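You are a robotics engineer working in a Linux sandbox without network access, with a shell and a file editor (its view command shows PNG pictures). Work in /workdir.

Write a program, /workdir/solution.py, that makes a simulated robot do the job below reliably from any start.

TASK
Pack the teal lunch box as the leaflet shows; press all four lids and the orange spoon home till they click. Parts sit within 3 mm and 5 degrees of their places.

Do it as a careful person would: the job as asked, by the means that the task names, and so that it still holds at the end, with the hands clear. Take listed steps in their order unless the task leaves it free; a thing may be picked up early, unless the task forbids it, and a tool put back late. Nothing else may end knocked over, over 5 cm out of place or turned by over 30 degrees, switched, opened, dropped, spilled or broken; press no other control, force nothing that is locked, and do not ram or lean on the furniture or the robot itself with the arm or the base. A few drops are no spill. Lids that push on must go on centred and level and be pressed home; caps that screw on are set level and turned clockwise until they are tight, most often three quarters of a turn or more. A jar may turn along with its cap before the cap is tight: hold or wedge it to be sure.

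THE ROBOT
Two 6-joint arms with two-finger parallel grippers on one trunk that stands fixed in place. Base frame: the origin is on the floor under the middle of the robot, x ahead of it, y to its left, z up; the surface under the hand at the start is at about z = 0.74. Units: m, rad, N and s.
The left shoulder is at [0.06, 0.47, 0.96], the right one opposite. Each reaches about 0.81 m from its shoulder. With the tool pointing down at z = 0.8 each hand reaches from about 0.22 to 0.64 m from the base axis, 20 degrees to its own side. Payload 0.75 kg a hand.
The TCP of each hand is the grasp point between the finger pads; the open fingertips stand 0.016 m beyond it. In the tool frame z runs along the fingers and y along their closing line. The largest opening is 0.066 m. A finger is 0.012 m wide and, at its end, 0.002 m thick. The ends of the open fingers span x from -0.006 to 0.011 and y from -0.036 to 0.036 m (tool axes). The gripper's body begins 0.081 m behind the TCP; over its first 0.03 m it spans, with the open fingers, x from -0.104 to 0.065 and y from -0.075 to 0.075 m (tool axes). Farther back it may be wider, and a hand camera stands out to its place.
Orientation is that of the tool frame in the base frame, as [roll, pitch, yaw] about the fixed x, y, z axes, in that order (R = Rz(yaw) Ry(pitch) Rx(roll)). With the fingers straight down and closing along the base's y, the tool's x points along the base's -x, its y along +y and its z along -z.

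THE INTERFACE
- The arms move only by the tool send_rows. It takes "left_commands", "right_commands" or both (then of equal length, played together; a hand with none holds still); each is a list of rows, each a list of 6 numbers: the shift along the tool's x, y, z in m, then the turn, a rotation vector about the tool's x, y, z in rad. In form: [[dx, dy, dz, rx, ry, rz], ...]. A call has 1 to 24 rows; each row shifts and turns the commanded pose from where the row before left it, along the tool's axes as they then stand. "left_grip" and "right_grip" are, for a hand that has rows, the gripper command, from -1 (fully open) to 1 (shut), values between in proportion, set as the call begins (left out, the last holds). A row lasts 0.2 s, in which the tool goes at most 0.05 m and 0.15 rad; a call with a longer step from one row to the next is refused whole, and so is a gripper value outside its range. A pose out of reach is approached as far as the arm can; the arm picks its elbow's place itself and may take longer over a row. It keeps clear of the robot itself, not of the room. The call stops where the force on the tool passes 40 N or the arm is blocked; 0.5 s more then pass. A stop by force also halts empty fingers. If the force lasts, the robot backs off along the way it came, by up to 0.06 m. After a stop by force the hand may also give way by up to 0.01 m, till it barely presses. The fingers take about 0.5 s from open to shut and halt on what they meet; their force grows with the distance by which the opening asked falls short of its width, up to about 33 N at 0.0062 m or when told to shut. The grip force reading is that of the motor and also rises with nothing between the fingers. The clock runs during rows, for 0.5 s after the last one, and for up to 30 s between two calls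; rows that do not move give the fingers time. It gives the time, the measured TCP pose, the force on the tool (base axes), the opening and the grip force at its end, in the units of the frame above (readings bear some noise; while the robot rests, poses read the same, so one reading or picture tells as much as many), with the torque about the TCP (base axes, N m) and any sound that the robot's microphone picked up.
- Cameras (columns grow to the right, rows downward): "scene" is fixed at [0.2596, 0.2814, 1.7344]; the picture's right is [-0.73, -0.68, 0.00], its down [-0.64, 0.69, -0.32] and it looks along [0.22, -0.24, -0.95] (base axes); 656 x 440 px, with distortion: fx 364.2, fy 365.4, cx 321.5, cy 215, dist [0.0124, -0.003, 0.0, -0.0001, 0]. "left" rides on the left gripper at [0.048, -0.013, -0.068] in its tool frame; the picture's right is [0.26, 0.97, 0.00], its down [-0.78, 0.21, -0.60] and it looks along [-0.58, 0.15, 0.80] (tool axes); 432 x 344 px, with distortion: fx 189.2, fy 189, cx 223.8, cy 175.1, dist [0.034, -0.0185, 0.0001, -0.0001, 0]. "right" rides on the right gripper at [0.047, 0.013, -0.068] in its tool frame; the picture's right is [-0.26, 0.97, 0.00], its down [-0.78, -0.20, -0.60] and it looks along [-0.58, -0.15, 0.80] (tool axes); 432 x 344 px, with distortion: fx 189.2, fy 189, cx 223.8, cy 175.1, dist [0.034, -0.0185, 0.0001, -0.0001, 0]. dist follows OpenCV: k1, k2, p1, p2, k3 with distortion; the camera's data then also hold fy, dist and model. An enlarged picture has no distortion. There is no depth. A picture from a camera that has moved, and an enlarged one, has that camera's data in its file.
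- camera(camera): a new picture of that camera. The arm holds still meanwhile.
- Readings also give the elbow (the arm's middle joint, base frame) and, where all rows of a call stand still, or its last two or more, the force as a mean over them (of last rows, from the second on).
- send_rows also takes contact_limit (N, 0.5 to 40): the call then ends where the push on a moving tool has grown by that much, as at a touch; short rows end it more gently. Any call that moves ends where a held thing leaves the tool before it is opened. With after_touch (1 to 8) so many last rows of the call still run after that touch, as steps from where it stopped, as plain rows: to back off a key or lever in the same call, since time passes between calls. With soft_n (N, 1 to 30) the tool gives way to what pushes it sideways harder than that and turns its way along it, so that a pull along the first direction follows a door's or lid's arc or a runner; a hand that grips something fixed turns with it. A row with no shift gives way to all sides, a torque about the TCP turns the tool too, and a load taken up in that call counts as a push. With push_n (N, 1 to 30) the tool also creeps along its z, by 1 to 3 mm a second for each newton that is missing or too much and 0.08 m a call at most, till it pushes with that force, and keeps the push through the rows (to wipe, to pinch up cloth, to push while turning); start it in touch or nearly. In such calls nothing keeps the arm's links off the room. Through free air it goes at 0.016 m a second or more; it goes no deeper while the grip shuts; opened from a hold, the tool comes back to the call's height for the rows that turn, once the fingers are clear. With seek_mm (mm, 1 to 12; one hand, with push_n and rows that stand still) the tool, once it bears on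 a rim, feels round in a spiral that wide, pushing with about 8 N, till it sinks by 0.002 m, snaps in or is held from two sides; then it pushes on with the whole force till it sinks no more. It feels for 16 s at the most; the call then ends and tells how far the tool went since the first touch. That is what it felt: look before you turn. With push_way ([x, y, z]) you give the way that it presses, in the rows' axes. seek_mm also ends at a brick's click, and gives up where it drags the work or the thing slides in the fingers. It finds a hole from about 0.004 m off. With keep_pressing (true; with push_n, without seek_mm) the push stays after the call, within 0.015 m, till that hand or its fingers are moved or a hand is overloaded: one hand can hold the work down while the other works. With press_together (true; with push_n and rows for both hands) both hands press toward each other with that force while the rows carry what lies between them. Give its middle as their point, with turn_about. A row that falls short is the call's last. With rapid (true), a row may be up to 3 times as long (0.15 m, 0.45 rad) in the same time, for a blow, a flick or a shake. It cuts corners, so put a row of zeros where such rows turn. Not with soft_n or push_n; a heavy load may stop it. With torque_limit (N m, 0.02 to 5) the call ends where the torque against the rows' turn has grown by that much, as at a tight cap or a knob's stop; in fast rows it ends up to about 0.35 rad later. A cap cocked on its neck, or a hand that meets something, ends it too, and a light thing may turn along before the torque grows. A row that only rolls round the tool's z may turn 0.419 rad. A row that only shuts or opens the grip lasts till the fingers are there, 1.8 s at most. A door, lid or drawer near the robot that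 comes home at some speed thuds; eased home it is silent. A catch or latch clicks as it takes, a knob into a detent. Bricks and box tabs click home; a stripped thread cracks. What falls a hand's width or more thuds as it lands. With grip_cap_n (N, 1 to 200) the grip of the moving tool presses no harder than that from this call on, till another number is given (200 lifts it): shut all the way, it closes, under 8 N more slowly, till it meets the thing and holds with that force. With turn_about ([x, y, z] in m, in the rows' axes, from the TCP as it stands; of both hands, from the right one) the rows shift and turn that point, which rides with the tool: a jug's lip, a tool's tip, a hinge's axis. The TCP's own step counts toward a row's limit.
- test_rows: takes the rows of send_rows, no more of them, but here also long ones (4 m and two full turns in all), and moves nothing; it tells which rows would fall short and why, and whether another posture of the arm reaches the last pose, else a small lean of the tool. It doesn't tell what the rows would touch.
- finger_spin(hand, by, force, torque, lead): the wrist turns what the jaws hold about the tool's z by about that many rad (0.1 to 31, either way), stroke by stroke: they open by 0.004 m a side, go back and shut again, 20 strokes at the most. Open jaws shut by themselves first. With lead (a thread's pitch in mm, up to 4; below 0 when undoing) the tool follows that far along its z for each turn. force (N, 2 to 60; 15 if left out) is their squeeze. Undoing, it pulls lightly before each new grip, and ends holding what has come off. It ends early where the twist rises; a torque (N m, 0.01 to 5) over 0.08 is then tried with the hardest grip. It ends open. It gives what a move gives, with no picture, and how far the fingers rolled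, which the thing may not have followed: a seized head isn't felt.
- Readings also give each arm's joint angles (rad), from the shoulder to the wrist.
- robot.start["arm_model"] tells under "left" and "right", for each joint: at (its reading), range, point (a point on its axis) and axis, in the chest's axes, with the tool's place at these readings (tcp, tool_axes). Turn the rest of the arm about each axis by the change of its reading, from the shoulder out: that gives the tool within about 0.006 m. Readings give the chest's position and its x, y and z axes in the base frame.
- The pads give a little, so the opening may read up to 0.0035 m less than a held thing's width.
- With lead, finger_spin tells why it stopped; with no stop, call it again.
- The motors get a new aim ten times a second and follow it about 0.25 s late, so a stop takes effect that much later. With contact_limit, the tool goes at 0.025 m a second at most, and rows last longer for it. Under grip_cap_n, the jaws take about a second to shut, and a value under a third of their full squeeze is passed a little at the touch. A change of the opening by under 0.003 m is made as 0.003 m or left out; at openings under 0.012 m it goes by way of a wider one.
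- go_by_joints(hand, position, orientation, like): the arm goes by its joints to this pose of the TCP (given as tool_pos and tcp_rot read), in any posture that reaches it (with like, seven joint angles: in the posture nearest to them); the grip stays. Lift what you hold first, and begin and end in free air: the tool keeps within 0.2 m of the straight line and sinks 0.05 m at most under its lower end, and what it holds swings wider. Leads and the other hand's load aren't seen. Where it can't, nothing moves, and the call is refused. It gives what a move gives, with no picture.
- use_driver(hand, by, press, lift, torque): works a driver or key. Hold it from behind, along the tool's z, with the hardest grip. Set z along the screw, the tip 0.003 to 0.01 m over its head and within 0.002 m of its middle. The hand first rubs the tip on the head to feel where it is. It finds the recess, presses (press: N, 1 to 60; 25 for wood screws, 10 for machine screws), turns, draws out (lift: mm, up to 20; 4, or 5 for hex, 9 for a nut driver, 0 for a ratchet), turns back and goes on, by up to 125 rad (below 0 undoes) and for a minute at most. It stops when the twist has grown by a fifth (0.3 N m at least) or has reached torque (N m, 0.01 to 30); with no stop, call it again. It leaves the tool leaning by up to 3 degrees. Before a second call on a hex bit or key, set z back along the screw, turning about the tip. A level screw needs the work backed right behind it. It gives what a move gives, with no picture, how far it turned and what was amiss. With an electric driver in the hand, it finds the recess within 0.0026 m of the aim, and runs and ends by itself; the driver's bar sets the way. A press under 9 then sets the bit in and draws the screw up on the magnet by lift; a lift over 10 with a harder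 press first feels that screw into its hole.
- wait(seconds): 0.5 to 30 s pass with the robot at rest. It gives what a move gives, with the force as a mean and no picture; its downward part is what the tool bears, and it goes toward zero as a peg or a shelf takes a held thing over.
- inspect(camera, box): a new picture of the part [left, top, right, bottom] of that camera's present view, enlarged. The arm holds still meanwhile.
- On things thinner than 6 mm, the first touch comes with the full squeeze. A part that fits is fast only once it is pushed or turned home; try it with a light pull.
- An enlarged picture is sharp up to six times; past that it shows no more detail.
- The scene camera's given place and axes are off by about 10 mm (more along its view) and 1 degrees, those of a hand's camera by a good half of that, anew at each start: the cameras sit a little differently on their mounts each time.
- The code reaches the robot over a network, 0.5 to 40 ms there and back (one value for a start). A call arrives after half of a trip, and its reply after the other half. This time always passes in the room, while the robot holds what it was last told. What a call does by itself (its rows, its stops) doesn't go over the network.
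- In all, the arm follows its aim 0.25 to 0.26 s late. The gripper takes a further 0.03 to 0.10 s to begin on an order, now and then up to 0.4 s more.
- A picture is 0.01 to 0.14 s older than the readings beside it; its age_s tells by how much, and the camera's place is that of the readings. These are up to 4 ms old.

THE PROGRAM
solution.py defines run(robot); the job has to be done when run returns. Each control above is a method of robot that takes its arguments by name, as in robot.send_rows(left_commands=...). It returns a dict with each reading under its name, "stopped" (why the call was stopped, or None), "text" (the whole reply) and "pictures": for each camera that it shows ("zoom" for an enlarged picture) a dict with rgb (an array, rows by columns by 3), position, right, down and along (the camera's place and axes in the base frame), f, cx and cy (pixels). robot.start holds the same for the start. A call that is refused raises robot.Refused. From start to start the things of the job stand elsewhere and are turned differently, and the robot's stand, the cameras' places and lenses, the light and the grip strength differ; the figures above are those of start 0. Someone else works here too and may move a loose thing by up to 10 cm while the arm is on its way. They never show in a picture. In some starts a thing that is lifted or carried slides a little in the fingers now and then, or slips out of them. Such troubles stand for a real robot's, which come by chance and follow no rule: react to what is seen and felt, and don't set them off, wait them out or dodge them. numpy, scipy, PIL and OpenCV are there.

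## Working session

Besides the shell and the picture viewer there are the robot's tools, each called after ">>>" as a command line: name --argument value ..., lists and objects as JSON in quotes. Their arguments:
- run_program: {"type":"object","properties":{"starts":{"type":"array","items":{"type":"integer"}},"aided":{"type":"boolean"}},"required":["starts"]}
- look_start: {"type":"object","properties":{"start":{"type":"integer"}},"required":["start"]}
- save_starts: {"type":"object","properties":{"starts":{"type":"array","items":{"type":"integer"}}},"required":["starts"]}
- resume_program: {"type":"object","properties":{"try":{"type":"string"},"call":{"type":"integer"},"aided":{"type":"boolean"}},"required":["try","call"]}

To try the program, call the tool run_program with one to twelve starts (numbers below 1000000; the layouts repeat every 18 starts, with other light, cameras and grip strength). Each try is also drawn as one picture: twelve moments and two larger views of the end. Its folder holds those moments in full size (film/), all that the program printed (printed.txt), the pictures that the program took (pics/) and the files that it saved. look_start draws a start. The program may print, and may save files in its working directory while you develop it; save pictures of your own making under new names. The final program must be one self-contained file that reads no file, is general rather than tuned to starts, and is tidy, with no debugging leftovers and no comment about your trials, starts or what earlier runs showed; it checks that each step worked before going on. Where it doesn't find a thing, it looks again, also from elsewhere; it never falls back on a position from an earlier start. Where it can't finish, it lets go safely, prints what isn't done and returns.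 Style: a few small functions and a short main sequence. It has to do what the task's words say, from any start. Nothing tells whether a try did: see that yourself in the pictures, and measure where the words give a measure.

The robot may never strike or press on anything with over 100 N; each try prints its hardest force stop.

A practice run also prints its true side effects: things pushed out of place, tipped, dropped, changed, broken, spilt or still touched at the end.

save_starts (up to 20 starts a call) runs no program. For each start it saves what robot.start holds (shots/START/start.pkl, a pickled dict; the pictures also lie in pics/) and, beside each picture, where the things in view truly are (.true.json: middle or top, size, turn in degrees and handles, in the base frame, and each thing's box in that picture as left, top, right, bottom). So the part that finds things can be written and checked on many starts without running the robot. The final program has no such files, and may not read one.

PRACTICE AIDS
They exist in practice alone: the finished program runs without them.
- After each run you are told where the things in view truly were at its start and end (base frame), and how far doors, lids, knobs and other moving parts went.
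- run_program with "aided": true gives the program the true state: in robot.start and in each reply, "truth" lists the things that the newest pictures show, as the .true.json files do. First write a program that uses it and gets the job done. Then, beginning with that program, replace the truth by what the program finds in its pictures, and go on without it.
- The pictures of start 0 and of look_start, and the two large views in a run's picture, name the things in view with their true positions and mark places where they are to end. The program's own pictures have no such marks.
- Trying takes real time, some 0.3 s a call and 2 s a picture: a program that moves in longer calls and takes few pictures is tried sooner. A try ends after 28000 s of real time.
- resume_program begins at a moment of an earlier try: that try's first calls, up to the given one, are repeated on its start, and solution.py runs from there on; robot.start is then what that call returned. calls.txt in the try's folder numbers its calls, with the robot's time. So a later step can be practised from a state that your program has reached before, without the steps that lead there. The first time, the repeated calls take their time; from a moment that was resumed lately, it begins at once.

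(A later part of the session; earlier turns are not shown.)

>>> run_program --starts '[3,4,5,13,16,7,14,2]' --aided true

```text
start 3: the program ran to its end; ended at 1044 s after 670 calls; force stops 0; side effects: none; picture: runs/019_start3/film.png
truly, at the start (base frame, m): teal lunch box middle [0.532, 0.136, 0.769], turned -93.0 degrees; long divider middle [0.571, -0.142, 0.767], turned -87.0 degrees; short divider middle [0.625, -0.079, 0.767], turned -87.0 degrees; short divider middle [0.63, -0.199, 0.767], turned -87.0 degrees; green guacamole pot middle [0.624, 0.324, 0.764], turned -1.0 degrees; red salsa pot middle [0.626, 0.476, 0.764], turned -1.0 degrees; yellow queso pot middle [0.625, 0.4, 0.764], turned -1.0 degrees; foil burrito middle [0.455, 0.447, 0.762], turned -91.0 degrees; foil burrito middle [0.38, 0.448, 0.762], turned -91.0 degrees; blue ice pack middle [0.36, 0.32, 0.766], turned -150.0 degrees; mandarin middle [0.456, 0.334, 0.762], turned -1.0 degrees; green pot lid middle [0.541, 0.401, 0.749], turned -1.0 degrees; red pot lid middle [0.54, 0.325, 0.749], turned -1.0 degrees; yellow pot lid middle [0.542, 0.477, 0.749], turned -1.0 degrees; lunch box lid middle [0.408, -0.15, 0.757], turned -87.0 degrees; orange spoon middle [0.527, -0.144, 0.749], turned -87.0 degrees
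truly, at the end (base frame, m): teal lunch box middle [0.428, 0.107, 0.769], turned -86.0 degrees; long divider middle [0.438, 0.108, 0.767], turned -86.0 degrees; short divider middle [0.398, 0.067, 0.767], turned -176.0 degrees; short divider middle [0.396, 0.099, 0.767], turned -176.0 degrees; green guacamole pot middle [0.469, 0.179, 0.764], turned 41.0 degrees; red salsa pot middle [0.473, 0.111, 0.764], turned -13.0 degrees; yellow queso pot middle [0.478, 0.039, 0.764], turned -2.0 degrees; foil burrito middle [0.455, 0.447, 0.762], turned -91.0 degrees; foil burrito middle [0.38, 0.448, 0.762], turned -91.0 degrees; blue ice pack middle [0.36, 0.32, 0.766], turned -150.0 degrees; mandarin middle [0.456, 0.334, 0.762], turned -1.0 degrees; green pot lid middle [0.469, 0.179, 0.782], turned 27.0 degrees; red pot lid middle [0.473, 0.111, 0.782], turned -12.0 degrees; yellow pot lid middle [0.56, -0.004, 0.754], turned -42.0 degrees; lunch box lid middle [0.39, -0.153, 0.757], turned -88.0 degrees; orange spoon middle [0.508, -0.149, 0.749], turned -88.0 degrees

start 4: the program ran to its end; ended at 1468 s after 945 calls; force stops 0; side effects: none; picture: runs/019_start4/film.png
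truly, at the start (base frame, m): teal lunch box middle [0.501, 0.148, 0.769], turned -34.0 degrees; long divider middle [0.498, -0.137, 0.767], turned -89.0 degrees; short divider middle [0.553, -0.076, 0.767], turned -89.0 degrees; short divider middle [0.556, -0.196, 0.767], turned -89.0 degrees; green guacamole pot middle [0.587, 0.34, 0.764], turned -4.0 degrees; red salsa pot middle [0.588, 0.488, 0.764], turned 21.0 degrees; yellow queso pot middle [0.57, 0.41, 0.764], turned 0.0 degrees; foil burrito middle [0.4, 0.455, 0.762], turned -90.0 degrees; foil burrito middle [0.325, 0.455, 0.762], turned -90.0 degrees; blue ice pack middle [0.315, 0.342, 0.766], turned 0.0 degrees; mandarin middle [0.402, 0.342, 0.762], turned 0.0 degrees; green pot lid middle [0.486, 0.41, 0.749], turned 0.0 degrees; red pot lid middle [0.486, 0.334, 0.749], turned 0.0 degrees; yellow pot lid middle [0.486, 0.486, 0.749], turned 0.0 degrees; lunch box lid middle [0.335, -0.141, 0.757], turned -89.0 degrees; orange spoon middle [0.454, -0.139, 0.749], turned -89.0 degrees
truly, at the end (base frame, m): teal lunch box middle [0.365, 0.12, 0.769], turned -83.0 degrees; short divider middle [0.337, 0.079, 0.767], turned -173.0 degrees; green guacamole pot middle [0.402, 0.195, 0.764], turned 36.0 degrees; red salsa pot middle [0.41, 0.126, 0.764], turned 16.0 degrees; yellow queso pot middle [0.417, 0.055, 0.764], turned -13.0 degrees; foil burrito middle [0.349, 0.171, 0.762], turned -85.0 degrees; foil burrito middle [0.305, 0.168, 0.762], turned -84.0 degrees; blue ice pack middle [0.335, 0.094, 0.766], turned 7.0 degrees; mandarin middle [0.341, 0.044, 0.762], turned -84.0 degrees; green pot lid middle [0.402, 0.195, 0.782], turned -16.0 degrees; red pot lid middle [0.41, 0.126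, 0.782], turned -1.0 degrees; yellow pot lid middle [0.417, 0.055, 0.782], turned -35.0 degrees; lunch box lid middle [0.365, 0.12, 0.806], turned -83.0 degrees; orange spoon middle [0.318, 0.094, 0.807], turned -83.0 degrees; grey drying tray middle [0.418, -0.139, 0.749], turned -89.0 degrees; bamboo tray middle [0.44, 0.41, 0.745], turned -90.0 degrees

start 5: the program ran to its end; ended at 1701 s after 1095 calls; force stops 0; side effects: none; picture: runs/019_start5/film.png
truly, at the start (base frame, m): teal lunch box middle [0.522, 0.01, 0.769], turned -91.0 degrees; long divider middle [0.56, -0.289, 0.767], turned -86.0 degrees; short divider middle [0.613, -0.225, 0.767], turned -86.0 degrees; short divider middle [0.62, -0.345, 0.767], turned -86.0 degrees; green guacamole pot middle [0.62, 0.184, 0.764], turned 0.0 degrees; red salsa pot middle [0.62, 0.336, 0.764], turned 0.0 degrees; yellow queso pot middle [0.62, 0.26, 0.764], turned 0.0 degrees; foil burrito middle [0.45, 0.305, 0.762], turned -90.0 degrees; foil burrito middle [0.388, 0.301, 0.762], turned -74.0 degrees; blue ice pack middle [0.384, 0.194, 0.766], turned 118.0 degrees; mandarin middle [0.452, 0.192, 0.762], turned 0.0 degrees; green pot lid middle [0.536, 0.26, 0.749], turned 0.0 degrees; red pot lid middle [0.536, 0.184, 0.749], turned 0.0 degrees; yellow pot lid middle [0.536, 0.336, 0.749], turned 0.0 degrees; lunch box lid middle [0.397, -0.299, 0.757], turned -86.0 degrees; orange spoon middle [0.516, -0.292, 0.749], turned -86.0 degrees
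truly, at the end (base frame, m): teal lunch box middle [0.428, 0.001, 0.769], turned -100.0 degrees; long divider middle [0.439, -0.001, 0.767], turned -100.0 degrees; short divider middle [0.39, -0.031, 0.767], turned 170.0 degrees; short divider middle [0.396, 0.001, 0.767], turned 170.0 degrees; green guacamole pot middle [0.483, 0.062, 0.764], turned 36.0 degrees; red salsa pot middle [0.471, -0.006, 0.764], turned -10.0 degrees; yellow queso pot middle [0.46, -0.076, 0.764], turned 2.0 degrees; foil burrito middle [0.428, 0.054, 0.762], turned -100.0 degrees; foil burrito middle [0.381, 0.064, 0.762], turned 80.0 degrees; blue ice pack middle [0.394, -0.016, 0.766], turned 170.0 degrees; mandarin middle [0.382, -0.065, 0.762], turned -79.0 degrees; green pot lid middle [0.483, 0.062, 0.782], turned -8.0 degrees; red pot lid middle [0.471, -0.006, 0.782], turned 0.0 degrees; yellow pot lid middle [0.46, -0.076, 0.782], turned -87.0 degrees; lunch box lid middle [0.4, -0.298, 0.757], turned -86.0 degrees; orange spoon middle [0.519, -0.291, 0.749], turned -86.0 degrees

start 13: the program ran to its end; ended at 1203 s after 783 calls; force stops 0; side effects: lunch roll1 broken; picture: runs/019_start13/film.png
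truly, at the start (base frame, m): teal lunch box middle [0.534, 0.087, 0.769], turned -87.0 degrees; long divider middle [0.562, -0.19, 0.767], turned -86.0 degrees; short divider middle [0.615, -0.126, 0.767], turned -86.0 degrees; short divider middle [0.623, -0.246, 0.767], turned -86.0 degrees; green guacamole pot middle [0.636, 0.271, 0.764], turned -2.0 degrees; red salsa pot middle [0.642, 0.422, 0.764], turned -2.0 degrees; yellow queso pot middle [0.639, 0.346, 0.764], turned -2.0 degrees; foil burrito middle [0.471, 0.399, 0.762], turned -92.0 degrees; foil burrito middle [0.396, 0.402, 0.762], turned -92.0 degrees; blue ice pack middle [0.388, 0.309, 0.766], turned -154.0 degrees; mandarin middle [0.469, 0.286, 0.762], turned -2.0 degrees; green pot lid middle [0.555, 0.35, 0.749], turned -2.0 degrees; red pot lid middle [0.552, 0.274, 0.749], turned -2.0 degrees; yellow pot lid middle [0.559, 0.426, 0.749], turned -2.0 degrees; lunch box lid middle [0.4, -0.2, 0.757], turned -86.0 degrees; orange spoon middle [0.518, -0.193, 0.749], turned -86.0 degrees
truly, at the end (base frame, m): teal lunch box middle [0.433, 0.343, 0.777], turned 23.0 degrees; long divider middle [0.429, 0.353, 0.774], turned 23.0 degrees; short divider middle [0.481, 0.328, 0.775], turned -67.0 degrees; short divider middle [0.452, 0.315, 0.775], turned -66.0 degrees; green guacamole pot middle [0.35, 0.357, 0.771], turned 150.0 degrees; red salsa pot middle [0.415, 0.386, 0.77], turned 103.0 degrees; yellow queso pot middle [0.479, 0.413, 0.769], turned 109.0 degrees; foil burrito middle [0.389, 0.316, 0.77], turned 23.0 degrees; foil burrito middle [0.405, 0.269, 0.77], turned 23.0 degrees; blue ice pack middle [0.288, 0.377, 0.766], turned -94.0 degrees; mandarin middle [0.393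, 0.441, 0.762], turned -27.0 degrees; green pot lid middle [0.35, 0.358, 0.789], turned 151.0 degrees; red pot lid middle [0.416, 0.386, 0.788], turned 103.0 degrees; yellow pot lid middle [0.479, 0.413, 0.787], turned 78.0 degrees; lunch box lid middle [0.397, -0.201, 0.757], turned -86.0 degrees; orange spoon middle [0.515, -0.193, 0.749], turned -86.0 degrees

start 16: the program ran to its end; ended at 834 s after 536 calls; force stops 0; side effects: none; picture: runs/019_start16/film.png
truly, at the start (base frame, m): teal lunch box middle [0.475, 0.145, 0.769], turned -90.0 degrees; long divider middle [0.522, -0.129, 0.767], turned -91.0 degrees; short divider middle [0.58, -0.07, 0.767], turned -91.0 degrees; short divider middle [0.577, -0.19, 0.767], turned -91.0 degrees; green guacamole pot middle [0.594, 0.323, 0.764], turned 1.0 degrees; red salsa pot middle [0.591, 0.475, 0.764], turned 1.0 degrees; yellow queso pot middle [0.592, 0.399, 0.764], turned 1.0 degrees; foil burrito middle [0.422, 0.441, 0.762], turned -89.0 degrees; foil burrito middle [0.347, 0.44, 0.762], turned -89.0 degrees; blue ice pack middle [0.339, 0.327, 0.766], turned 1.0 degrees; mandarin middle [0.426, 0.328, 0.762], turned 1.0 degrees; green pot lid middle [0.508, 0.398, 0.749], turned 1.0 degrees; red pot lid middle [0.51, 0.322, 0.749], turned 1.0 degrees; yellow pot lid middle [0.507, 0.474, 0.749], turned 1.0 degrees; lunch box lid middle [0.359, -0.125, 0.757], turned -91.0 degrees; orange spoon middle [0.478, -0.128, 0.749], turned -91.0 degrees
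truly, at the end (base frame, m): teal lunch box middle [0.381, 0.138, 0.769], turned -88.0 degrees; long divider middle [0.392, 0.138, 0.767], turned -88.0 degrees; short divider middle [0.35, 0.099, 0.767], turned -179.0 degrees; short divider middle [0.349, 0.131, 0.767], turned -179.0 degrees; green guacamole pot middle [0.425, 0.208, 0.764], turned 23.0 degrees; red salsa pot middle [0.425, 0.139, 0.764], turned -21.0 degrees; yellow queso pot middle [0.428, 0.07, 0.764], turned -14.0 degrees; foil burrito middle [0.422, 0.441, 0.762], turned -89.0 degrees; foil burrito middle [0.347, 0.44, 0.762], turned -89.0 degrees; blue ice pack middle [0.34, 0.326, 0.766], turned 1.0 degrees; mandarin middle [0.427, 0.328, 0.762], turned 1.0 degrees; green pot lid middle [0.425, 0.208, 0.782], turned -29.0 degrees; red pot lid middle [0.511, 0.322, 0.749], turned 1.0 degrees; yellow pot lid middle [0.508, 0.474, 0.749], turned 1.0 degrees; lunch box lid middle [0.354, -0.125, 0.757], turned -92.0 degrees; orange spoon middle [0.473, -0.129, 0.749], turned -92.0 degrees

start 7: the program ran to its end; ended at 1702 s after 992 calls; force stops 0; side effects: lunch roll0 is still touched; lunch fruit is still touched; picture: runs/019_start7/film.png
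truly, at the start (base frame, m): teal lunch box middle [0.47, -0.015, 0.769], turned 19.0 degrees; long divider middle [0.524, -0.283, 0.767], turned -87.0 degrees; short divider middle [0.578, -0.221, 0.767], turned -87.0 degrees; short divider middle [0.583, -0.341, 0.767], turned -87.0 degrees; green guacamole pot middle [0.573, 0.176, 0.764], turned 5.0 degrees; red salsa pot middle [0.561, 0.328, 0.764], turned 5.0 degrees; yellow queso pot middle [0.567, 0.252, 0.764], turned 5.0 degrees; foil burrito middle [0.394, 0.283, 0.762], turned -85.0 degrees; foil burrito middle [0.319, 0.277, 0.762], turned -85.0 degrees; blue ice pack middle [0.308, 0.171, 0.766], turned -32.0 degrees; mandarin middle [0.405, 0.171, 0.762], turned 5.0 degrees; green pot lid middle [0.484, 0.245, 0.749], turned 5.0 degrees; red pot lid middle [0.49, 0.17, 0.749], turned 5.0 degrees; yellow pot lid middle [0.478, 0.321, 0.749], turned 5.0 degrees; lunch box lid middle [0.361, -0.291, 0.757], turned -87.0 degrees; orange spoon middle [0.48, -0.285, 0.749], turned -87.0 degrees
truly, at the end (base frame, m): teal lunch box middle [0.417, 0.023, 0.769], turned -1.0 degrees; long divider middle [0.417, 0.034, 0.767], turned -1.0 degrees; short divider middle [0.455, -0.009, 0.767], turned -91.0 degrees; short divider middle [0.423, -0.009, 0.767], turned -91.0 degrees; green guacamole pot middle [0.348, 0.069, 0.764], turned -72.0 degrees; red salsa pot middle [0.419, 0.068, 0.764], turned -56.0 degrees; yellow queso pot middle [0.487, 0.068, 0.764], turned -49.0 degrees; foil burrito middle [0.388, 0.308, 0.774], turned 97.0 degrees; foil burrito middle [0.362, -0.03, 0.762], turned -2.0 degrees; blue ice pack middle [0.295, 0.189, 0.766], turned -30.0 degrees; mandarin middle [0.394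, 0.192, 0.762], turned 6.0 degrees; green pot lid middle [0.348, 0.069, 0.782], turned -42.0 degrees; red pot lid middle [0.419, 0.068, 0.782], turned 5.0 degrees; yellow pot lid middle [0.487, 0.068, 0.782], turned -43.0 degrees; lunch box lid middle [0.36, -0.291, 0.757], turned -87.0 degrees; orange spoon middle [0.479, -0.286, 0.749], turned -87.0 degrees

start 14: the program ran to its end; ended at 1188 s after 722 calls; force stops 0; side effects: none; picture: runs/019_start14/film.png
truly, at the start (base frame, m): teal lunch box middle [0.486, -0.003, 0.769], turned 170.0 degrees; long divider middle [0.519, -0.284, 0.767], turned -89.0 degrees; short divider middle [0.574, -0.223, 0.767], turned -89.0 degrees; short divider middle [0.577, -0.343, 0.767], turned -89.0 degrees; green guacamole pot middle [0.565, 0.173, 0.764], turned 3.0 degrees; red salsa pot middle [0.581, 0.336, 0.764], turned 0.0 degrees; yellow queso pot middle [0.581, 0.26, 0.764], turned 0.0 degrees; foil burrito middle [0.411, 0.305, 0.762], turned -90.0 degrees; foil burrito middle [0.336, 0.305, 0.762], turned -90.0 degrees; blue ice pack middle [0.326, 0.192, 0.766], turned 0.0 degrees; mandarin middle [0.413, 0.192, 0.762], turned 0.0 degrees; green pot lid middle [0.497, 0.26, 0.749], turned 0.0 degrees; red pot lid middle [0.497, 0.184, 0.749], turned 0.0 degrees; yellow pot lid middle [0.497, 0.336, 0.749], turned 0.0 degrees; lunch box lid middle [0.356, -0.288, 0.757], turned -89.0 degrees; orange spoon middle [0.475, -0.285, 0.749], turned -89.0 degrees
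truly, at the end (base frame, m): teal lunch box middle [0.357, 0.004, 0.769], turned 94.0 degrees; long divider middle [0.346, 0.004, 0.767], turned 94.0 degrees; short divider middle [0.387, 0.044, 0.767], turned -177.0 degrees; short divider middle [0.389, 0.012, 0.767], turned -177.0 degrees; green guacamole pot middle [0.317, -0.067, 0.764], turned 21.0 degrees; red salsa pot middle [0.313, 0.002, 0.764], turned -24.0 degrees; yellow queso pot middle [0.308, 0.072, 0.764], turned 39.0 degrees; foil burrito middle [0.419, 0.318, 0.762], turned -90.0 degrees; foil burrito middle [0.368, 0.335, 0.762], turned -77.0 degrees; blue ice pack middle [0.329, 0.206, 0.766], turned -1.0 degrees; mandarin middle [0.416, 0.206, 0.762], turned -1.0 degrees; green pot lid middle [0.317, -0.067, 0.782], turned 13.0 degrees; red pot lid middle [0.313, 0.002, 0.782], turned 19.0 degrees; yellow pot lid middle [0.308, 0.072, 0.782], turned -13.0 degrees; lunch box lid middle [0.355, -0.294, 0.757], turned -89.0 degrees; orange spoon middle [0.473, -0.291, 0.749], turned -89.0 degrees

start 2: the program ran to its end; ended at 516 s after 325 calls; force stops 0; side effects: none; picture: runs/019_start2/film.png
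truly, at the start (base frame, m): teal lunch box middle [0.473, 0.042, 0.769], turned -84.0 degrees; long divider middle [0.509, -0.248, 0.767], turned -93.0 degrees; short divider middle [0.569, -0.191, 0.767], turned -93.0 degrees; short divider middle [0.563, -0.311, 0.767], turned -93.0 degrees; green guacamole pot middle [0.57, 0.234, 0.764], turned 0.0 degrees; red salsa pot middle [0.57, 0.386, 0.764], turned 0.0 degrees; yellow queso pot middle [0.57, 0.31, 0.764], turned 0.0 degrees; foil burrito middle [0.4, 0.355, 0.762], turned -90.0 degrees; foil burrito middle [0.325, 0.355, 0.762], turned -90.0 degrees; blue ice pack middle [0.315, 0.242, 0.766], turned 0.0 degrees; mandarin middle [0.402, 0.242, 0.762], turned 0.0 degrees; green pot lid middle [0.486, 0.31, 0.749], turned 0.0 degrees; red pot lid middle [0.486, 0.234, 0.749], turned 0.0 degrees; yellow pot lid middle [0.486, 0.386, 0.749], turned 0.0 degrees; lunch box lid middle [0.346, -0.24, 0.757], turned -93.0 degrees; orange spoon middle [0.472, -0.203, 0.749], turned -98.0 degrees
truly, at the end (base frame, m): teal lunch box middle [0.487, -0.252, 0.786], turned -93.0 degrees; long divider middle [0.507, -0.25, 0.793], turned -83.0 degrees; short divider middle [0.573, -0.191, 0.767], turned -93.0 degrees; green guacamole pot middle [0.57, 0.234, 0.764], turned 0.0 degrees; red salsa pot middle [0.57, 0.386, 0.764], turned 0.0 degrees; yellow queso pot middle [0.57, 0.31, 0.764], turned 0.0 degrees; foil burrito middle [0.4, 0.355, 0.762], turned -90.0 degrees; foil burrito middle [0.325, 0.355, 0.762], turned -90.0 degrees; blue ice pack middle [0.315, 0.242, 0.766], turned 0.0 degrees; mandarin middle [0.402, 0.242, 0.762], turned 0.0 degrees; green pot lid middle [0.486, 0.31, 0.749], turned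 0.0 degrees; red pot lid middle [0.486, 0.234, 0.749], turned 0.0 degrees; yellow pot lid middle [0.486, 0.386, 0.749], turned 0.0 degrees; lunch box lid middle [0.347, -0.241, 0.757], turned -93.0 degrees; orange spoon middle [0.474, -0.204, 0.749], turned -98.0 degrees; grey drying tray middle [0.433, -0.245, 0.749], turned -93.0 degrees
```

```bash
cd /workdir; for s in 2 3 4 5 7 13 14 16; do echo "== $s"; grep -E "TROUBLE|SLID|Traceback|Error|REVIEW|^\[.*cpu [0-9.]+$" runs/019_start$s/log.txt | grep -v -e '->' | cut -c1-170; done
```

```text
== 2
[67 108 172] TROUBLE long divider: the long divider did not go down on to its seat
[71 114 182] TROUBLE long divider: the teal lunch box is not where it was
[113 192 331] TROUBLE long divider: the orange spoon is not to be found
[142 237 438] TROUBLE long divider: the orange spoon is not to be found
[171 282 527] TROUBLE long divider: the orange spoon is not to be found
[200 326 604] TROUBLE long divider: the orange spoon is not to be found
[229 369 674] TROUBLE long divider: the orange spoon is not to be found
[258 413 751] TROUBLE long divider: the orange spoon is not to be found
[287 457 825] TROUBLE long divider: the orange spoon is not to be found
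[287 457 825] TROUBLE Giving up: the long divider could not be packed.
[326 516 918] TROUBLE Not done: long divider, short divider, short divider, green guacamole pot, red salsa pot, yellow queso pot, green pot lid, red pot lid, yellow pot l
[326 516 918] cpu 156.851604223
== 3
[85 144 206] TROUBLE long divider: the long divider did not go down on to its seat
[107 168 241] TROUBLE long divider: the long divider did not go down on to its seat
[494 746 995] TROUBLE red pot lid: the fingers met something on their way down to the red pot lid
[607 918 1211] SLID [ -1.35   0.06   3.22  -0.15 -11.51  -0.  ]
[632 961 1274] TROUBLE yellow pot lid: the yellow pot lid did not go down on to its seat
[648 1003 1324] TROUBLE yellow pot lid: the left arm was stopped: stopped in row 6 (left hand): the held thing left the tool; the commanded pose is now the measured one
[657 1014 1342] TROUBLE yellow pot lid: no grip reaches both the thing and its place
[659 1021 1346] TROUBLE yellow pot lid: no grip reaches both the thing and its place
[661 1025 1350] TROUBLE yellow pot lid: no grip reaches both the thing and its place
[663 1029 1353] TROUBLE yellow pot lid: no grip reaches both the thing and its place
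[665 1032 1357] TROUBLE yellow pot lid: no grip reaches both the thing and its place
[667 1036 1360] TROUBLE yellow pot lid: no grip reaches both the thing and its place
[669 1040 1363] TROUBLE yellow pot lid: no grip reaches both the thing and its place
[669 1040 1363] TROUBLE Giving up: the yellow pot lid could not be packed.
[671 1044 1368] TROUBLE Not done: yellow pot lid, foil burrito, foil burrito, blue ice pack, mandarin, lunch box lid, orange spoon
[671 1044 1368] cpu 146.946289519
== 4
[91 150 218] SLID [ -8.15   0.17 -16.96  -0.44 -13.04   0.03]
[91 150 220] TROUBLE long divider: the long divider did not go down on to its seat
[419 659 863] SLID [ -0.96   0.03   2.28   0.2  -11.78  -0.01]
[487 764 1024] SLID [-1.6  -0.1  -0.13  0.48  5.99 -0.03]
[499 789 1065] SLID [ 0.85 -0.15  0.56 -0.08 -6.19  0.02]
[731 1157 1486] TROUBLE blue ice pack: the left arm was stopped: stopped in row 5 (left hand): the held thing left the tool; the commanded pose is now the measured one
[838 1318 1722] REVIEW foibur 1.3 true [-54.01 -54.65  -7.  ] yaw 0 tilt [2, 2] map-true [-0.06  1.31  0.4 ]; foibur 2.1 true [-54.01 -54.65  -7.  ] yaw 0 tilt [2, 2] map
[946 1468 1892] TROUBLE Not done: mandarin
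[946 1468 1893] cpu 251.81526072
== 5
[470 676 890] SLID [ -1.48   0.     0.78   0.21 -21.86  -0.03]
[492 723 969] TROUBLE yellow pot lid: the yellow pot lid did not go down on to its seat
[493 725 973] TROUBLE yellow pot lid: its place can't be reached as it is held
[577 846 1130] TROUBLE yellow pot lid: the yellow pot lid does not sit right
[693 999 1315] TROUBLE foil burrito: the foil burrito does not sit right
[706 1027 1338] TROUBLE foil burrito: the fingers met something on their way down to the foil burrito
[717 1046 1360] TROUBLE foil burrito: the fingers met something on their way down to the foil burrito
[727 1062 1378] TROUBLE foil burrito: the fingers met something on their way down to the foil burrito
[738 1081 1396] TROUBLE foil burrito: the fingers met something on their way down to the foil burrito
[752 1106 1418] TROUBLE foil burrito: the fingers met something on their way down to the foil burrito
[762 1122 1435] TROUBLE foil burrito: the fingers met something on their way down to the foil burrito
[772 1138 1452] TROUBLE foil burrito: the fingers met something on their way down to the foil burrito
[783 1157 1472] TROUBLE foil burrito: the fingers met something on their way down to the foil burrito
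[888 1319 1690] TROUBLE blue ice pack: the blue ice pack does not sit right
[902 1341 1712] TROUBLE blue ice pack: the fingers did not close on the blue ice pack as they should
[913 1357 1732] TROUBLE blue ice pack: the fingers did not close on the blue ice pack as they should
[924 1382 1762] TROUBLE blue ice pack: the fingers did not close on the blue ice pack as they should
[936 1410 1793] TROUBLE blue ice pack: the fingers did not close on the blue ice pack as they should
[949 1439 1823] TROUBLE blue ice pack: the fingers did not close on the blue ice pack as they should
[963 1469 1853] TROUBLE blue ice pack: the fingers did not close on the blue ice pack as they should
[975 1495 1882] TROUBLE blue ice pack: the fingers did not close on the blue ice pack as they should
[988 1518 1907] TROUBLE blue ice pack: the fingers did not close on the blue ice pack as they should
[1046 1611 2009] TROUBLE foil burrito: the fingers did not close on the foil burrito as they should
[1061 1638 2035] TROUBLE foil burrito: the fingers did not close on the foil burrito as they should
[1075 1666 2063] TROUBLE foil burrito: the fingers did not close on the foil burrito as they should
[1089 1689 2087] TROUBLE foil burrito: the fingers did not close on the foil burrito as they should
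[1096 1701 2099] Traceback (most recent call last):
    R.tag = 'review'; rv(b, packed, rest); say('REVIEW', *[f'{short(j.thing.name)} {j.misfit()[0] / MM:.1f} {versus(b, j.thing, b.box)};' for j in packed if j.soft])
    if s.time > s.limit: raise TimeoutError
TimeoutError
[1096 1701 2099] cpu 208.345869061
== 7
[44 81 127] TROUBLE long divider: the long divider lies the other way round
[50 94 144] TROUBLE long divider: the long divider lies the other way round
[386 593 793] SLID [-0.2   0.28 -2.05  0.59  7.47 -0.04]
[396 606 816] TROUBLE green pot lid: the green pot lid does not sit right
[671 1013 1343] TROUBLE foil burrito: the foil burrito does not sit right
[685 1034 1362] TROUBLE foil burrito: the fingers met something on their way down to the foil burrito
[697 1052 1383] TROUBLE foil burrito: the fingers met something on their way down to the foil burrito
[720 1092 1415] TROUBLE foil burrito: the fingers met something on their way down to the foil burrito
[801 1220 1565] TROUBLE foil burrito: the fingers met something on their way down to the foil burrito
[871 1369 1742] SLID [ -7.21   0.34  -2.05   0.24 -12.1    0.21]
[889 1426 1807] SLID [ 8.29  0.14 13.14  0.14 24.31  0.04]
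[943 1569 1967] SLID [  3.26   0.33 -20.27   0.26  -5.99   0.15]
[961 1618 2026] SLID [11.72  0.03  3.29  0.01  6.55  0.08]
[965 1624 2037] TROUBLE foil burrito: the foil burrito did not go down on to its seat
[966 1627 2040] TROUBLE foil burrito: its place can't be reached as it is held
[971 1635 2051] SLID [ 0.66 -0.27 -5.56 -0.02 17.55  0.21]
[993 1702 2126] Traceback (most recent call last):
    if s.time > s.limit: raise TimeoutError
TimeoutError
[993 1702 2126] cpu 219.651786851
== 13
[601 863 1153] TROUBLE foil burrito: the foil burrito does not sit right
[616 890 1175] TROUBLE foil burrito: the fingers did not close on the foil burrito as they should
[637 930 1213] TROUBLE foil burrito: the fingers did not close on the foil burrito as they should
[652 955 1238] TROUBLE foil burrito: the fingers did not close on the foil burrito as they should
[669 988 1276] TROUBLE foil burrito: the fingers did not close on the foil burrito as they should
[687 1024 1319] TROUBLE foil burrito: the fingers did not close on the foil burrito as they should
[707 1057 1351] TROUBLE foil burrito: the fingers did not close on the foil burrito as they should
[722 1087 1382] TROUBLE foil burrito: the fingers did not close on the foil burrito as they should
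[739 1117 1410] TROUBLE foil burrito: the fingers did not close on the foil burrito as they should
[743 1130 1432] TROUBLE blue ice pack: the blue ice pack is not where it was
[768 1178 1495] TROUBLE blue ice pack: no grip reaches both the thing and its place
[770 1183 1499] TROUBLE blue ice pack: no grip reaches both the thing and its place
[772 1186 1502] TROUBLE blue ice pack: no grip reaches both the thing and its place
[774 1188 1505] TROUBLE blue ice pack: no grip reaches both the thing and its place
[776 1191 1507] TROUBLE blue ice pack: the left arm was stopped: stopped in row 2 (left hand): the arm was blocked (arm near the robot's body); the commanded pose is now 
[778 1194 1510] TROUBLE blue ice pack: no grip reaches both the thing and its place
[780 1197 1514] TROUBLE blue ice pack: no grip reaches both the thing and its place
[782 1200 1517] TROUBLE blue ice pack: no grip reaches both the thing and its place
[782 1200 1517] TROUBLE Giving up: the blue ice pack could not be packed.
[784 1203 1521] TROUBLE Not done: foil burrito, blue ice pack, mandarin, lunch box lid, orange spoon
[784 1203 1522] cpu 169.756786827
== 14
[540 802 987] TROUBLE foil burrito: the fingers met something on their way down to the foil burrito
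[615 1033 1154] TROUBLE foil burrito: the fingers met something on their way down to the foil burrito
[621 1045 1163] TROUBLE foil burrito: the foil burrito is not where it was
[641 1082 1196] TROUBLE foil burrito: the foil burrito is not where it was
[657 1106 1219] TROUBLE foil burrito: the foil burrito is not where it was
[674 1133 1249] TROUBLE foil burrito: the foil burrito is not where it was
[690 1153 1274] TROUBLE foil burrito: the foil burrito is not where it was
[705 1171 1298] TROUBLE foil burrito: the foil burrito is not where it was
[720 1184 1316] TROUBLE foil burrito: the foil burrito is not where it was
[720 1184 1316] TROUBLE Giving up: the foil burrito could not be packed.
[723 1188 1319] TROUBLE Not done: foil burrito, foil burrito, blue ice pack, mandarin, lunch box lid, orange spoon
[723 1188 1320] cpu 108.23896862
== 16
[78 127 192] TROUBLE long divider: the long divider did not go down on to its seat
[376 590 770] SLID [-1.66  0.52  0.26  0.4   5.74 -0.01]
[436 686 903] TROUBLE red pot lid: the fingers met something on their way down to the red pot lid
[449 705 926] TROUBLE red pot lid: the fingers met something on their way down to the red pot lid
[463 727 952] TROUBLE red pot lid: the fingers met something on their way down to the red pot lid
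[474 742 971] TROUBLE red pot lid: the fingers met something on their way down to the red pot lid
[487 761 993] TROUBLE red pot lid: the fingers met something on their way down to the red pot lid
[498 776 1011] TROUBLE red pot lid: the fingers met something on their way down to the red pot lid
[510 793 1029] TROUBLE red pot lid: the fingers met something on their way down to the red pot lid
[522 811 1049] TROUBLE red pot lid: the fingers met something on their way down to the red pot lid
[535 830 1071] TROUBLE red pot lid: the fingers met something on their way down to the red pot lid
[535 830 1071] TROUBLE Giving up: the red pot lid could not be packed.
[537 834 1076] TROUBLE Not done: red pot lid, yellow pot lid, foil burrito, foil burrito, blue ice pack, mandarin, lunch box lid, orange spoon
[537 834 1076] cpu 134.123420576
```

```bash
cd /workdir; ./lg 019_start2 16 115 -v
```

```text
17 swoop 2 [-1.4 -0.5 0.1 0.2 0 -0.3] dq [-2.4 2.4 -1.4]
18 look l [-0.1 -0.6 1 0.1 -0.2 0] tealunbox:.66/54
19 swoop 1 [-0.3 -0.6 0.4 0.3 0 -0.1] dq [-3.7 7.2 2.4]
20 grip l 20 -> 20.9 0
21 lower True [-2.4 2.2 -2.6 0.9 0.4 -0.1]
22 creep 1 [0.1 -0.8 -0.8]
23 grip l 0 -> 2.7 33.1
26 grip l 13 -> 13.6 0
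28 find_again teal lunch box
29 swoop travel l [-2.5 4.5 -0.9 -0.2 -0.7 0.3]
30 swoop travel r [-3.8 -5 -0.8 0.5 -0.8 -0.1]
31 look s [-0.1 0 1.7 0 0 0]
31 look s [0 0 0.4 0 0 0] tealunbox:.79/77
31 seek -> True cpu 2.3
31 fetch long divider
31 choose_grip -> ('[65 0 31] [-12 0 180]', '[-12 0 180]') cpu 0.1
32 grip r 65.9 -> 65.9 0
33 swoop travel r [-2.7 1.6 -2 0.8 0 -0.1]
34 look r [1.3 1.3 -0.6 0.4 -0.6 -0.3] tealunbox:.59/23 londiv:.90/46
38 swoop 4 [0.4 1.1 -0.5 0.4 -0.1 0] dq [10 -3.3 -8.1]
39 look r [0.2 -0.6 0.3 0 -0.1 0] tealunbox:.56/25 londiv:.86/54
40 grip r 20 -> 20.9 0.1
41 lower True [-4.4 -0.3 -4 0.2 0.8 0]
42 creep 1 [-0.1 -0.2 0.5]
43 grip r 0 -> 1.8 33.1
44 deliver long divider
44 choose_seat -> (0, np.float64(0)) cpu 0
45 swoop travel r [-1 -3.3 -1.4 -0.9 -0.5 -0.1]
47 look l [-1.3 -0.7 -0.1 0.1 0.1 -0.3] r [-1.8 2 -1.1 -0.2 0.8 -0.1] tealunbox:.70/164 londiv:.89/101
47 in hand [-53.6 -0.1 61.1] [-179.8 12.1 0] in box [-0.7 10.9 90.8 -0.1 1.3 -0.2] true [0.2 9 84] yaw -0 tilt [1] map-true [-0.3 -0.1 0.9]
47 choose_seat -> (0, np.float64(0)) cpu 0
49 swoop 2 [-0.6 1.1 4.5 0.8 -0.3 -0.2] dq [5.7 -8.1 0.1]
51 look l [-0.1 0 -0.1 0 0 0] r [0.1 -0.3 -0.3 -0.1 -0.1 -0.2] tealunbox:.66/181 londiv:.88/107
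51 in hand [-53.2 -0.3 60.9] [-179.6 12.3 0.1] in box [-3 12.7 72.9 0.6 3 -0.5] true [-1.8 11 66] yaw -0 tilt [3] map-true [0 -0.6 0.9]
53 swoop 2 [2.5 -0.2 0.4 0.1 -0.4 0.1] dq [-2.6 -4.5 -3.9]
54 swoop 1 [0.2 -1 -0.3 -0.1 -0.4 0.4] dq [-4.6 -4.5 -5.8]
55 swoop 1 [-0.4 1.2 0.4 0.1 -0.5 0.4] dq [-4.4 -6.5 -3.5]
56 swoop 1 [0 0.2 0.4 0.1 -0.1 0.3] dq [1 -2.7 -7.1]
58 look l [0 -0.1 -0.1 0 0 0] r [0 0.1 -0.3 -0.1 -0.1 0] tealunbox:.64/212 londiv:.89/112
58 in hand [-53.2 -0.2 60.8] [-179.5 12.3 0] in box [-2.9 12.7 66.4 0.3 2.5 0.4] true [-0.8 11 60] yaw 1 tilt [3] map-true [-1 -0.5 0.5]
65 lower False [6.3 -2.7 29.1 -0.1 -0.6 -0.1]
67 look l [-0.1 0 -0.5 0 0 0] r [0.8 -0.7 -1.5 0.4 0 0] tealunbox:.72/215 londiv:.86/92
67 in hand [-54.4 -0.7 55.2] [179.9 7.4 0.4] in box [1.5 20.6 36.6 0 5.2 -0.2] true [1.3 17 32] yaw 1 tilt [6] map-true [2.3 1.6 -1.3]
67 TROUBLE long divider: the long divider did not go down on to its seat
68 deliver long divider
68 choose_seat -> (0, np.float64(0)) cpu 0
69 swoop travel r [0.1 -7.3 -8.1 -1.8 0.1 -0.2]
71 look l [0.1 -0.2 0.2 0 0.1 0] r [-0.9 0.4 -0.1 0.1 0 0.3] tealunbox:.24/176 londiv:.87/102
71 in hand [-56.2 -0.9 54.5] [-179.7 6.6 0.5] in box [4 11.6 85.7 0.3 1.6 0] true [-0.8 14 35] yaw 1 tilt [2] map-true [5.4 -4.6 44.8]
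71 TROUBLE long divider: the teal lunch box is not where it was
73 swoop travel r [-3.8 -1.8 -4.2 0.6 1.1 0]
73 take_stock
74 find_again teal lunch box
75 look s [-0.1 0.1 0.1 0 0 0] londiv:.82/29
76 grip l 65.9 -> 65.7 0.1
77 swoop travel l [-0.3 3.1 1.4 0.2 -0.3 0.1]
78 look l [0.7 -2.6 1.9 0.8 -0.3 -1.1] londiv:.74/35
79 swoop travel l [1.7 -0.6 1.2 -0.6 -0.4 0]
80 look l [1.3 -0.1 -0.4 0.4 0.2 0.5] londiv:.50/14
81 swoop travel l [-2.3 0.9 2.9 -0.4 -0.3 0.3]
82 look l [-0.5 0 1.4 -1.2 -0.1 0.6] londiv:.54/33
83 swoop travel l [2 0 2.3 0.3 -0.3 -0.1]
84 look l [0.8 0.3 -0.9 0.9 -0.1 -0.9] londiv:.68/15
84 seek -> False cpu 9.4
85 swoop travel l [-2.9 3 0.3 -0.8 -0.9 -0.3]
86 look s [0.3 0.1 -1.6 0 0 0] londiv:.70/23
86 look s [0.1 0 -0.6 0 0 0] tealunbox:.61/45 londiv:.70/23
86 seek -> True cpu 2.9
87 look s [0.2 -0.1 -2 0 0 0] tealunbox:.50/100 londiv:.82/53
88 look s [-0.5 0.6 3.9 -0.1 -0.1 0.2]
89 look s [-0.5 0 -2.9 0 0 0] tealunbox:.49/69 londiv:.82/35
89 find_again orange spoon
90 swoop travel l [-0.6 1.9 0.1 0.4 0.1 0.3]
91 look l [0 0 0 0 0 0]
92 look s [0.3 -0.3 -0.3 0 0 0] tealunbox:.57/65 londiv:.87/34
93 grip l 65.9 -> 65.7 0.1
94 swoop travel l [-0.2 1.7 0.8 0.5 -0.4 0]
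95 look l [3.6 -1.1 -3.3 -0.3 0.2 -0.3] tealunbox:.32/93 londiv:.75/47
96 swoop travel l [1.4 -0.2 -4.1 0.7 -0.4 0]
97 look l [1.1 -4.9 1.1 0.1 0.2 0.5] tealunbox:.31/90 londiv:.73/52
98 swoop travel l [0.4 -0.8 0.9 0.1 0.3 0.1]
99 look l [0.1 -2.2 -0.9 -0.5 -0.1 -0.3] tealunbox:.25/90 londiv:.68/52
100 swoop travel l [0 0.1 0.7 0.4 -0.3 0.1]
101 look l [-0.2 -5.3 0.9 -0.2 -0.2 -0.1] tealunbox:.30/92 londiv:.69/47
101 seek -> False cpu 7.6
102 swoop travel l [0.1 3.5 -1.1 0.7 -0.5 -0.3]
103 look l [0 0 0 0 0 0]
104 look s [0.3 0 0.3 0 0 0] tealunbox:.54/48 londiv:.76/25
105 grip l 65.9 -> 65.7 0
106 swoop travel l [1.8 1.6 0.3 0.2 -0.5 0.2]
107 look l [-1 1.8 -0.1 0.4 0.2 0.2] tealunbox:.29/73 londiv:.70/36
108 swoop travel l [0.7 0.5 -2 0.8 -0.4 -0.1]
109 look l [0.8 2.1 -0.8 0.2 0.1 0] tealunbox:.26/65 londiv:.67/38
110 swoop travel l [1.6 1.8 1 0.1 0.2 0.3]
111 look l [2.8 4 1 0.4 0.5 0.2] tealunbox:.25/74 londiv:.64/35
112 swoop travel l [1.5 0.3 2.3 0.3 -0.5 -0.1]
113 look l [1.6 0.8 -1.2 0.2 0.1 0.1] tealunbox:.32/64 londiv:.72/32
113 seek -> False cpu 7.3
113 TROUBLE long divider: the orange spoon is not to be found
115 swoop travel r [-4.4 3.4 -2.5 0.7 1.3 -0.3]
115 take_stock
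```

View /workdir/runs/019_start2/film.png

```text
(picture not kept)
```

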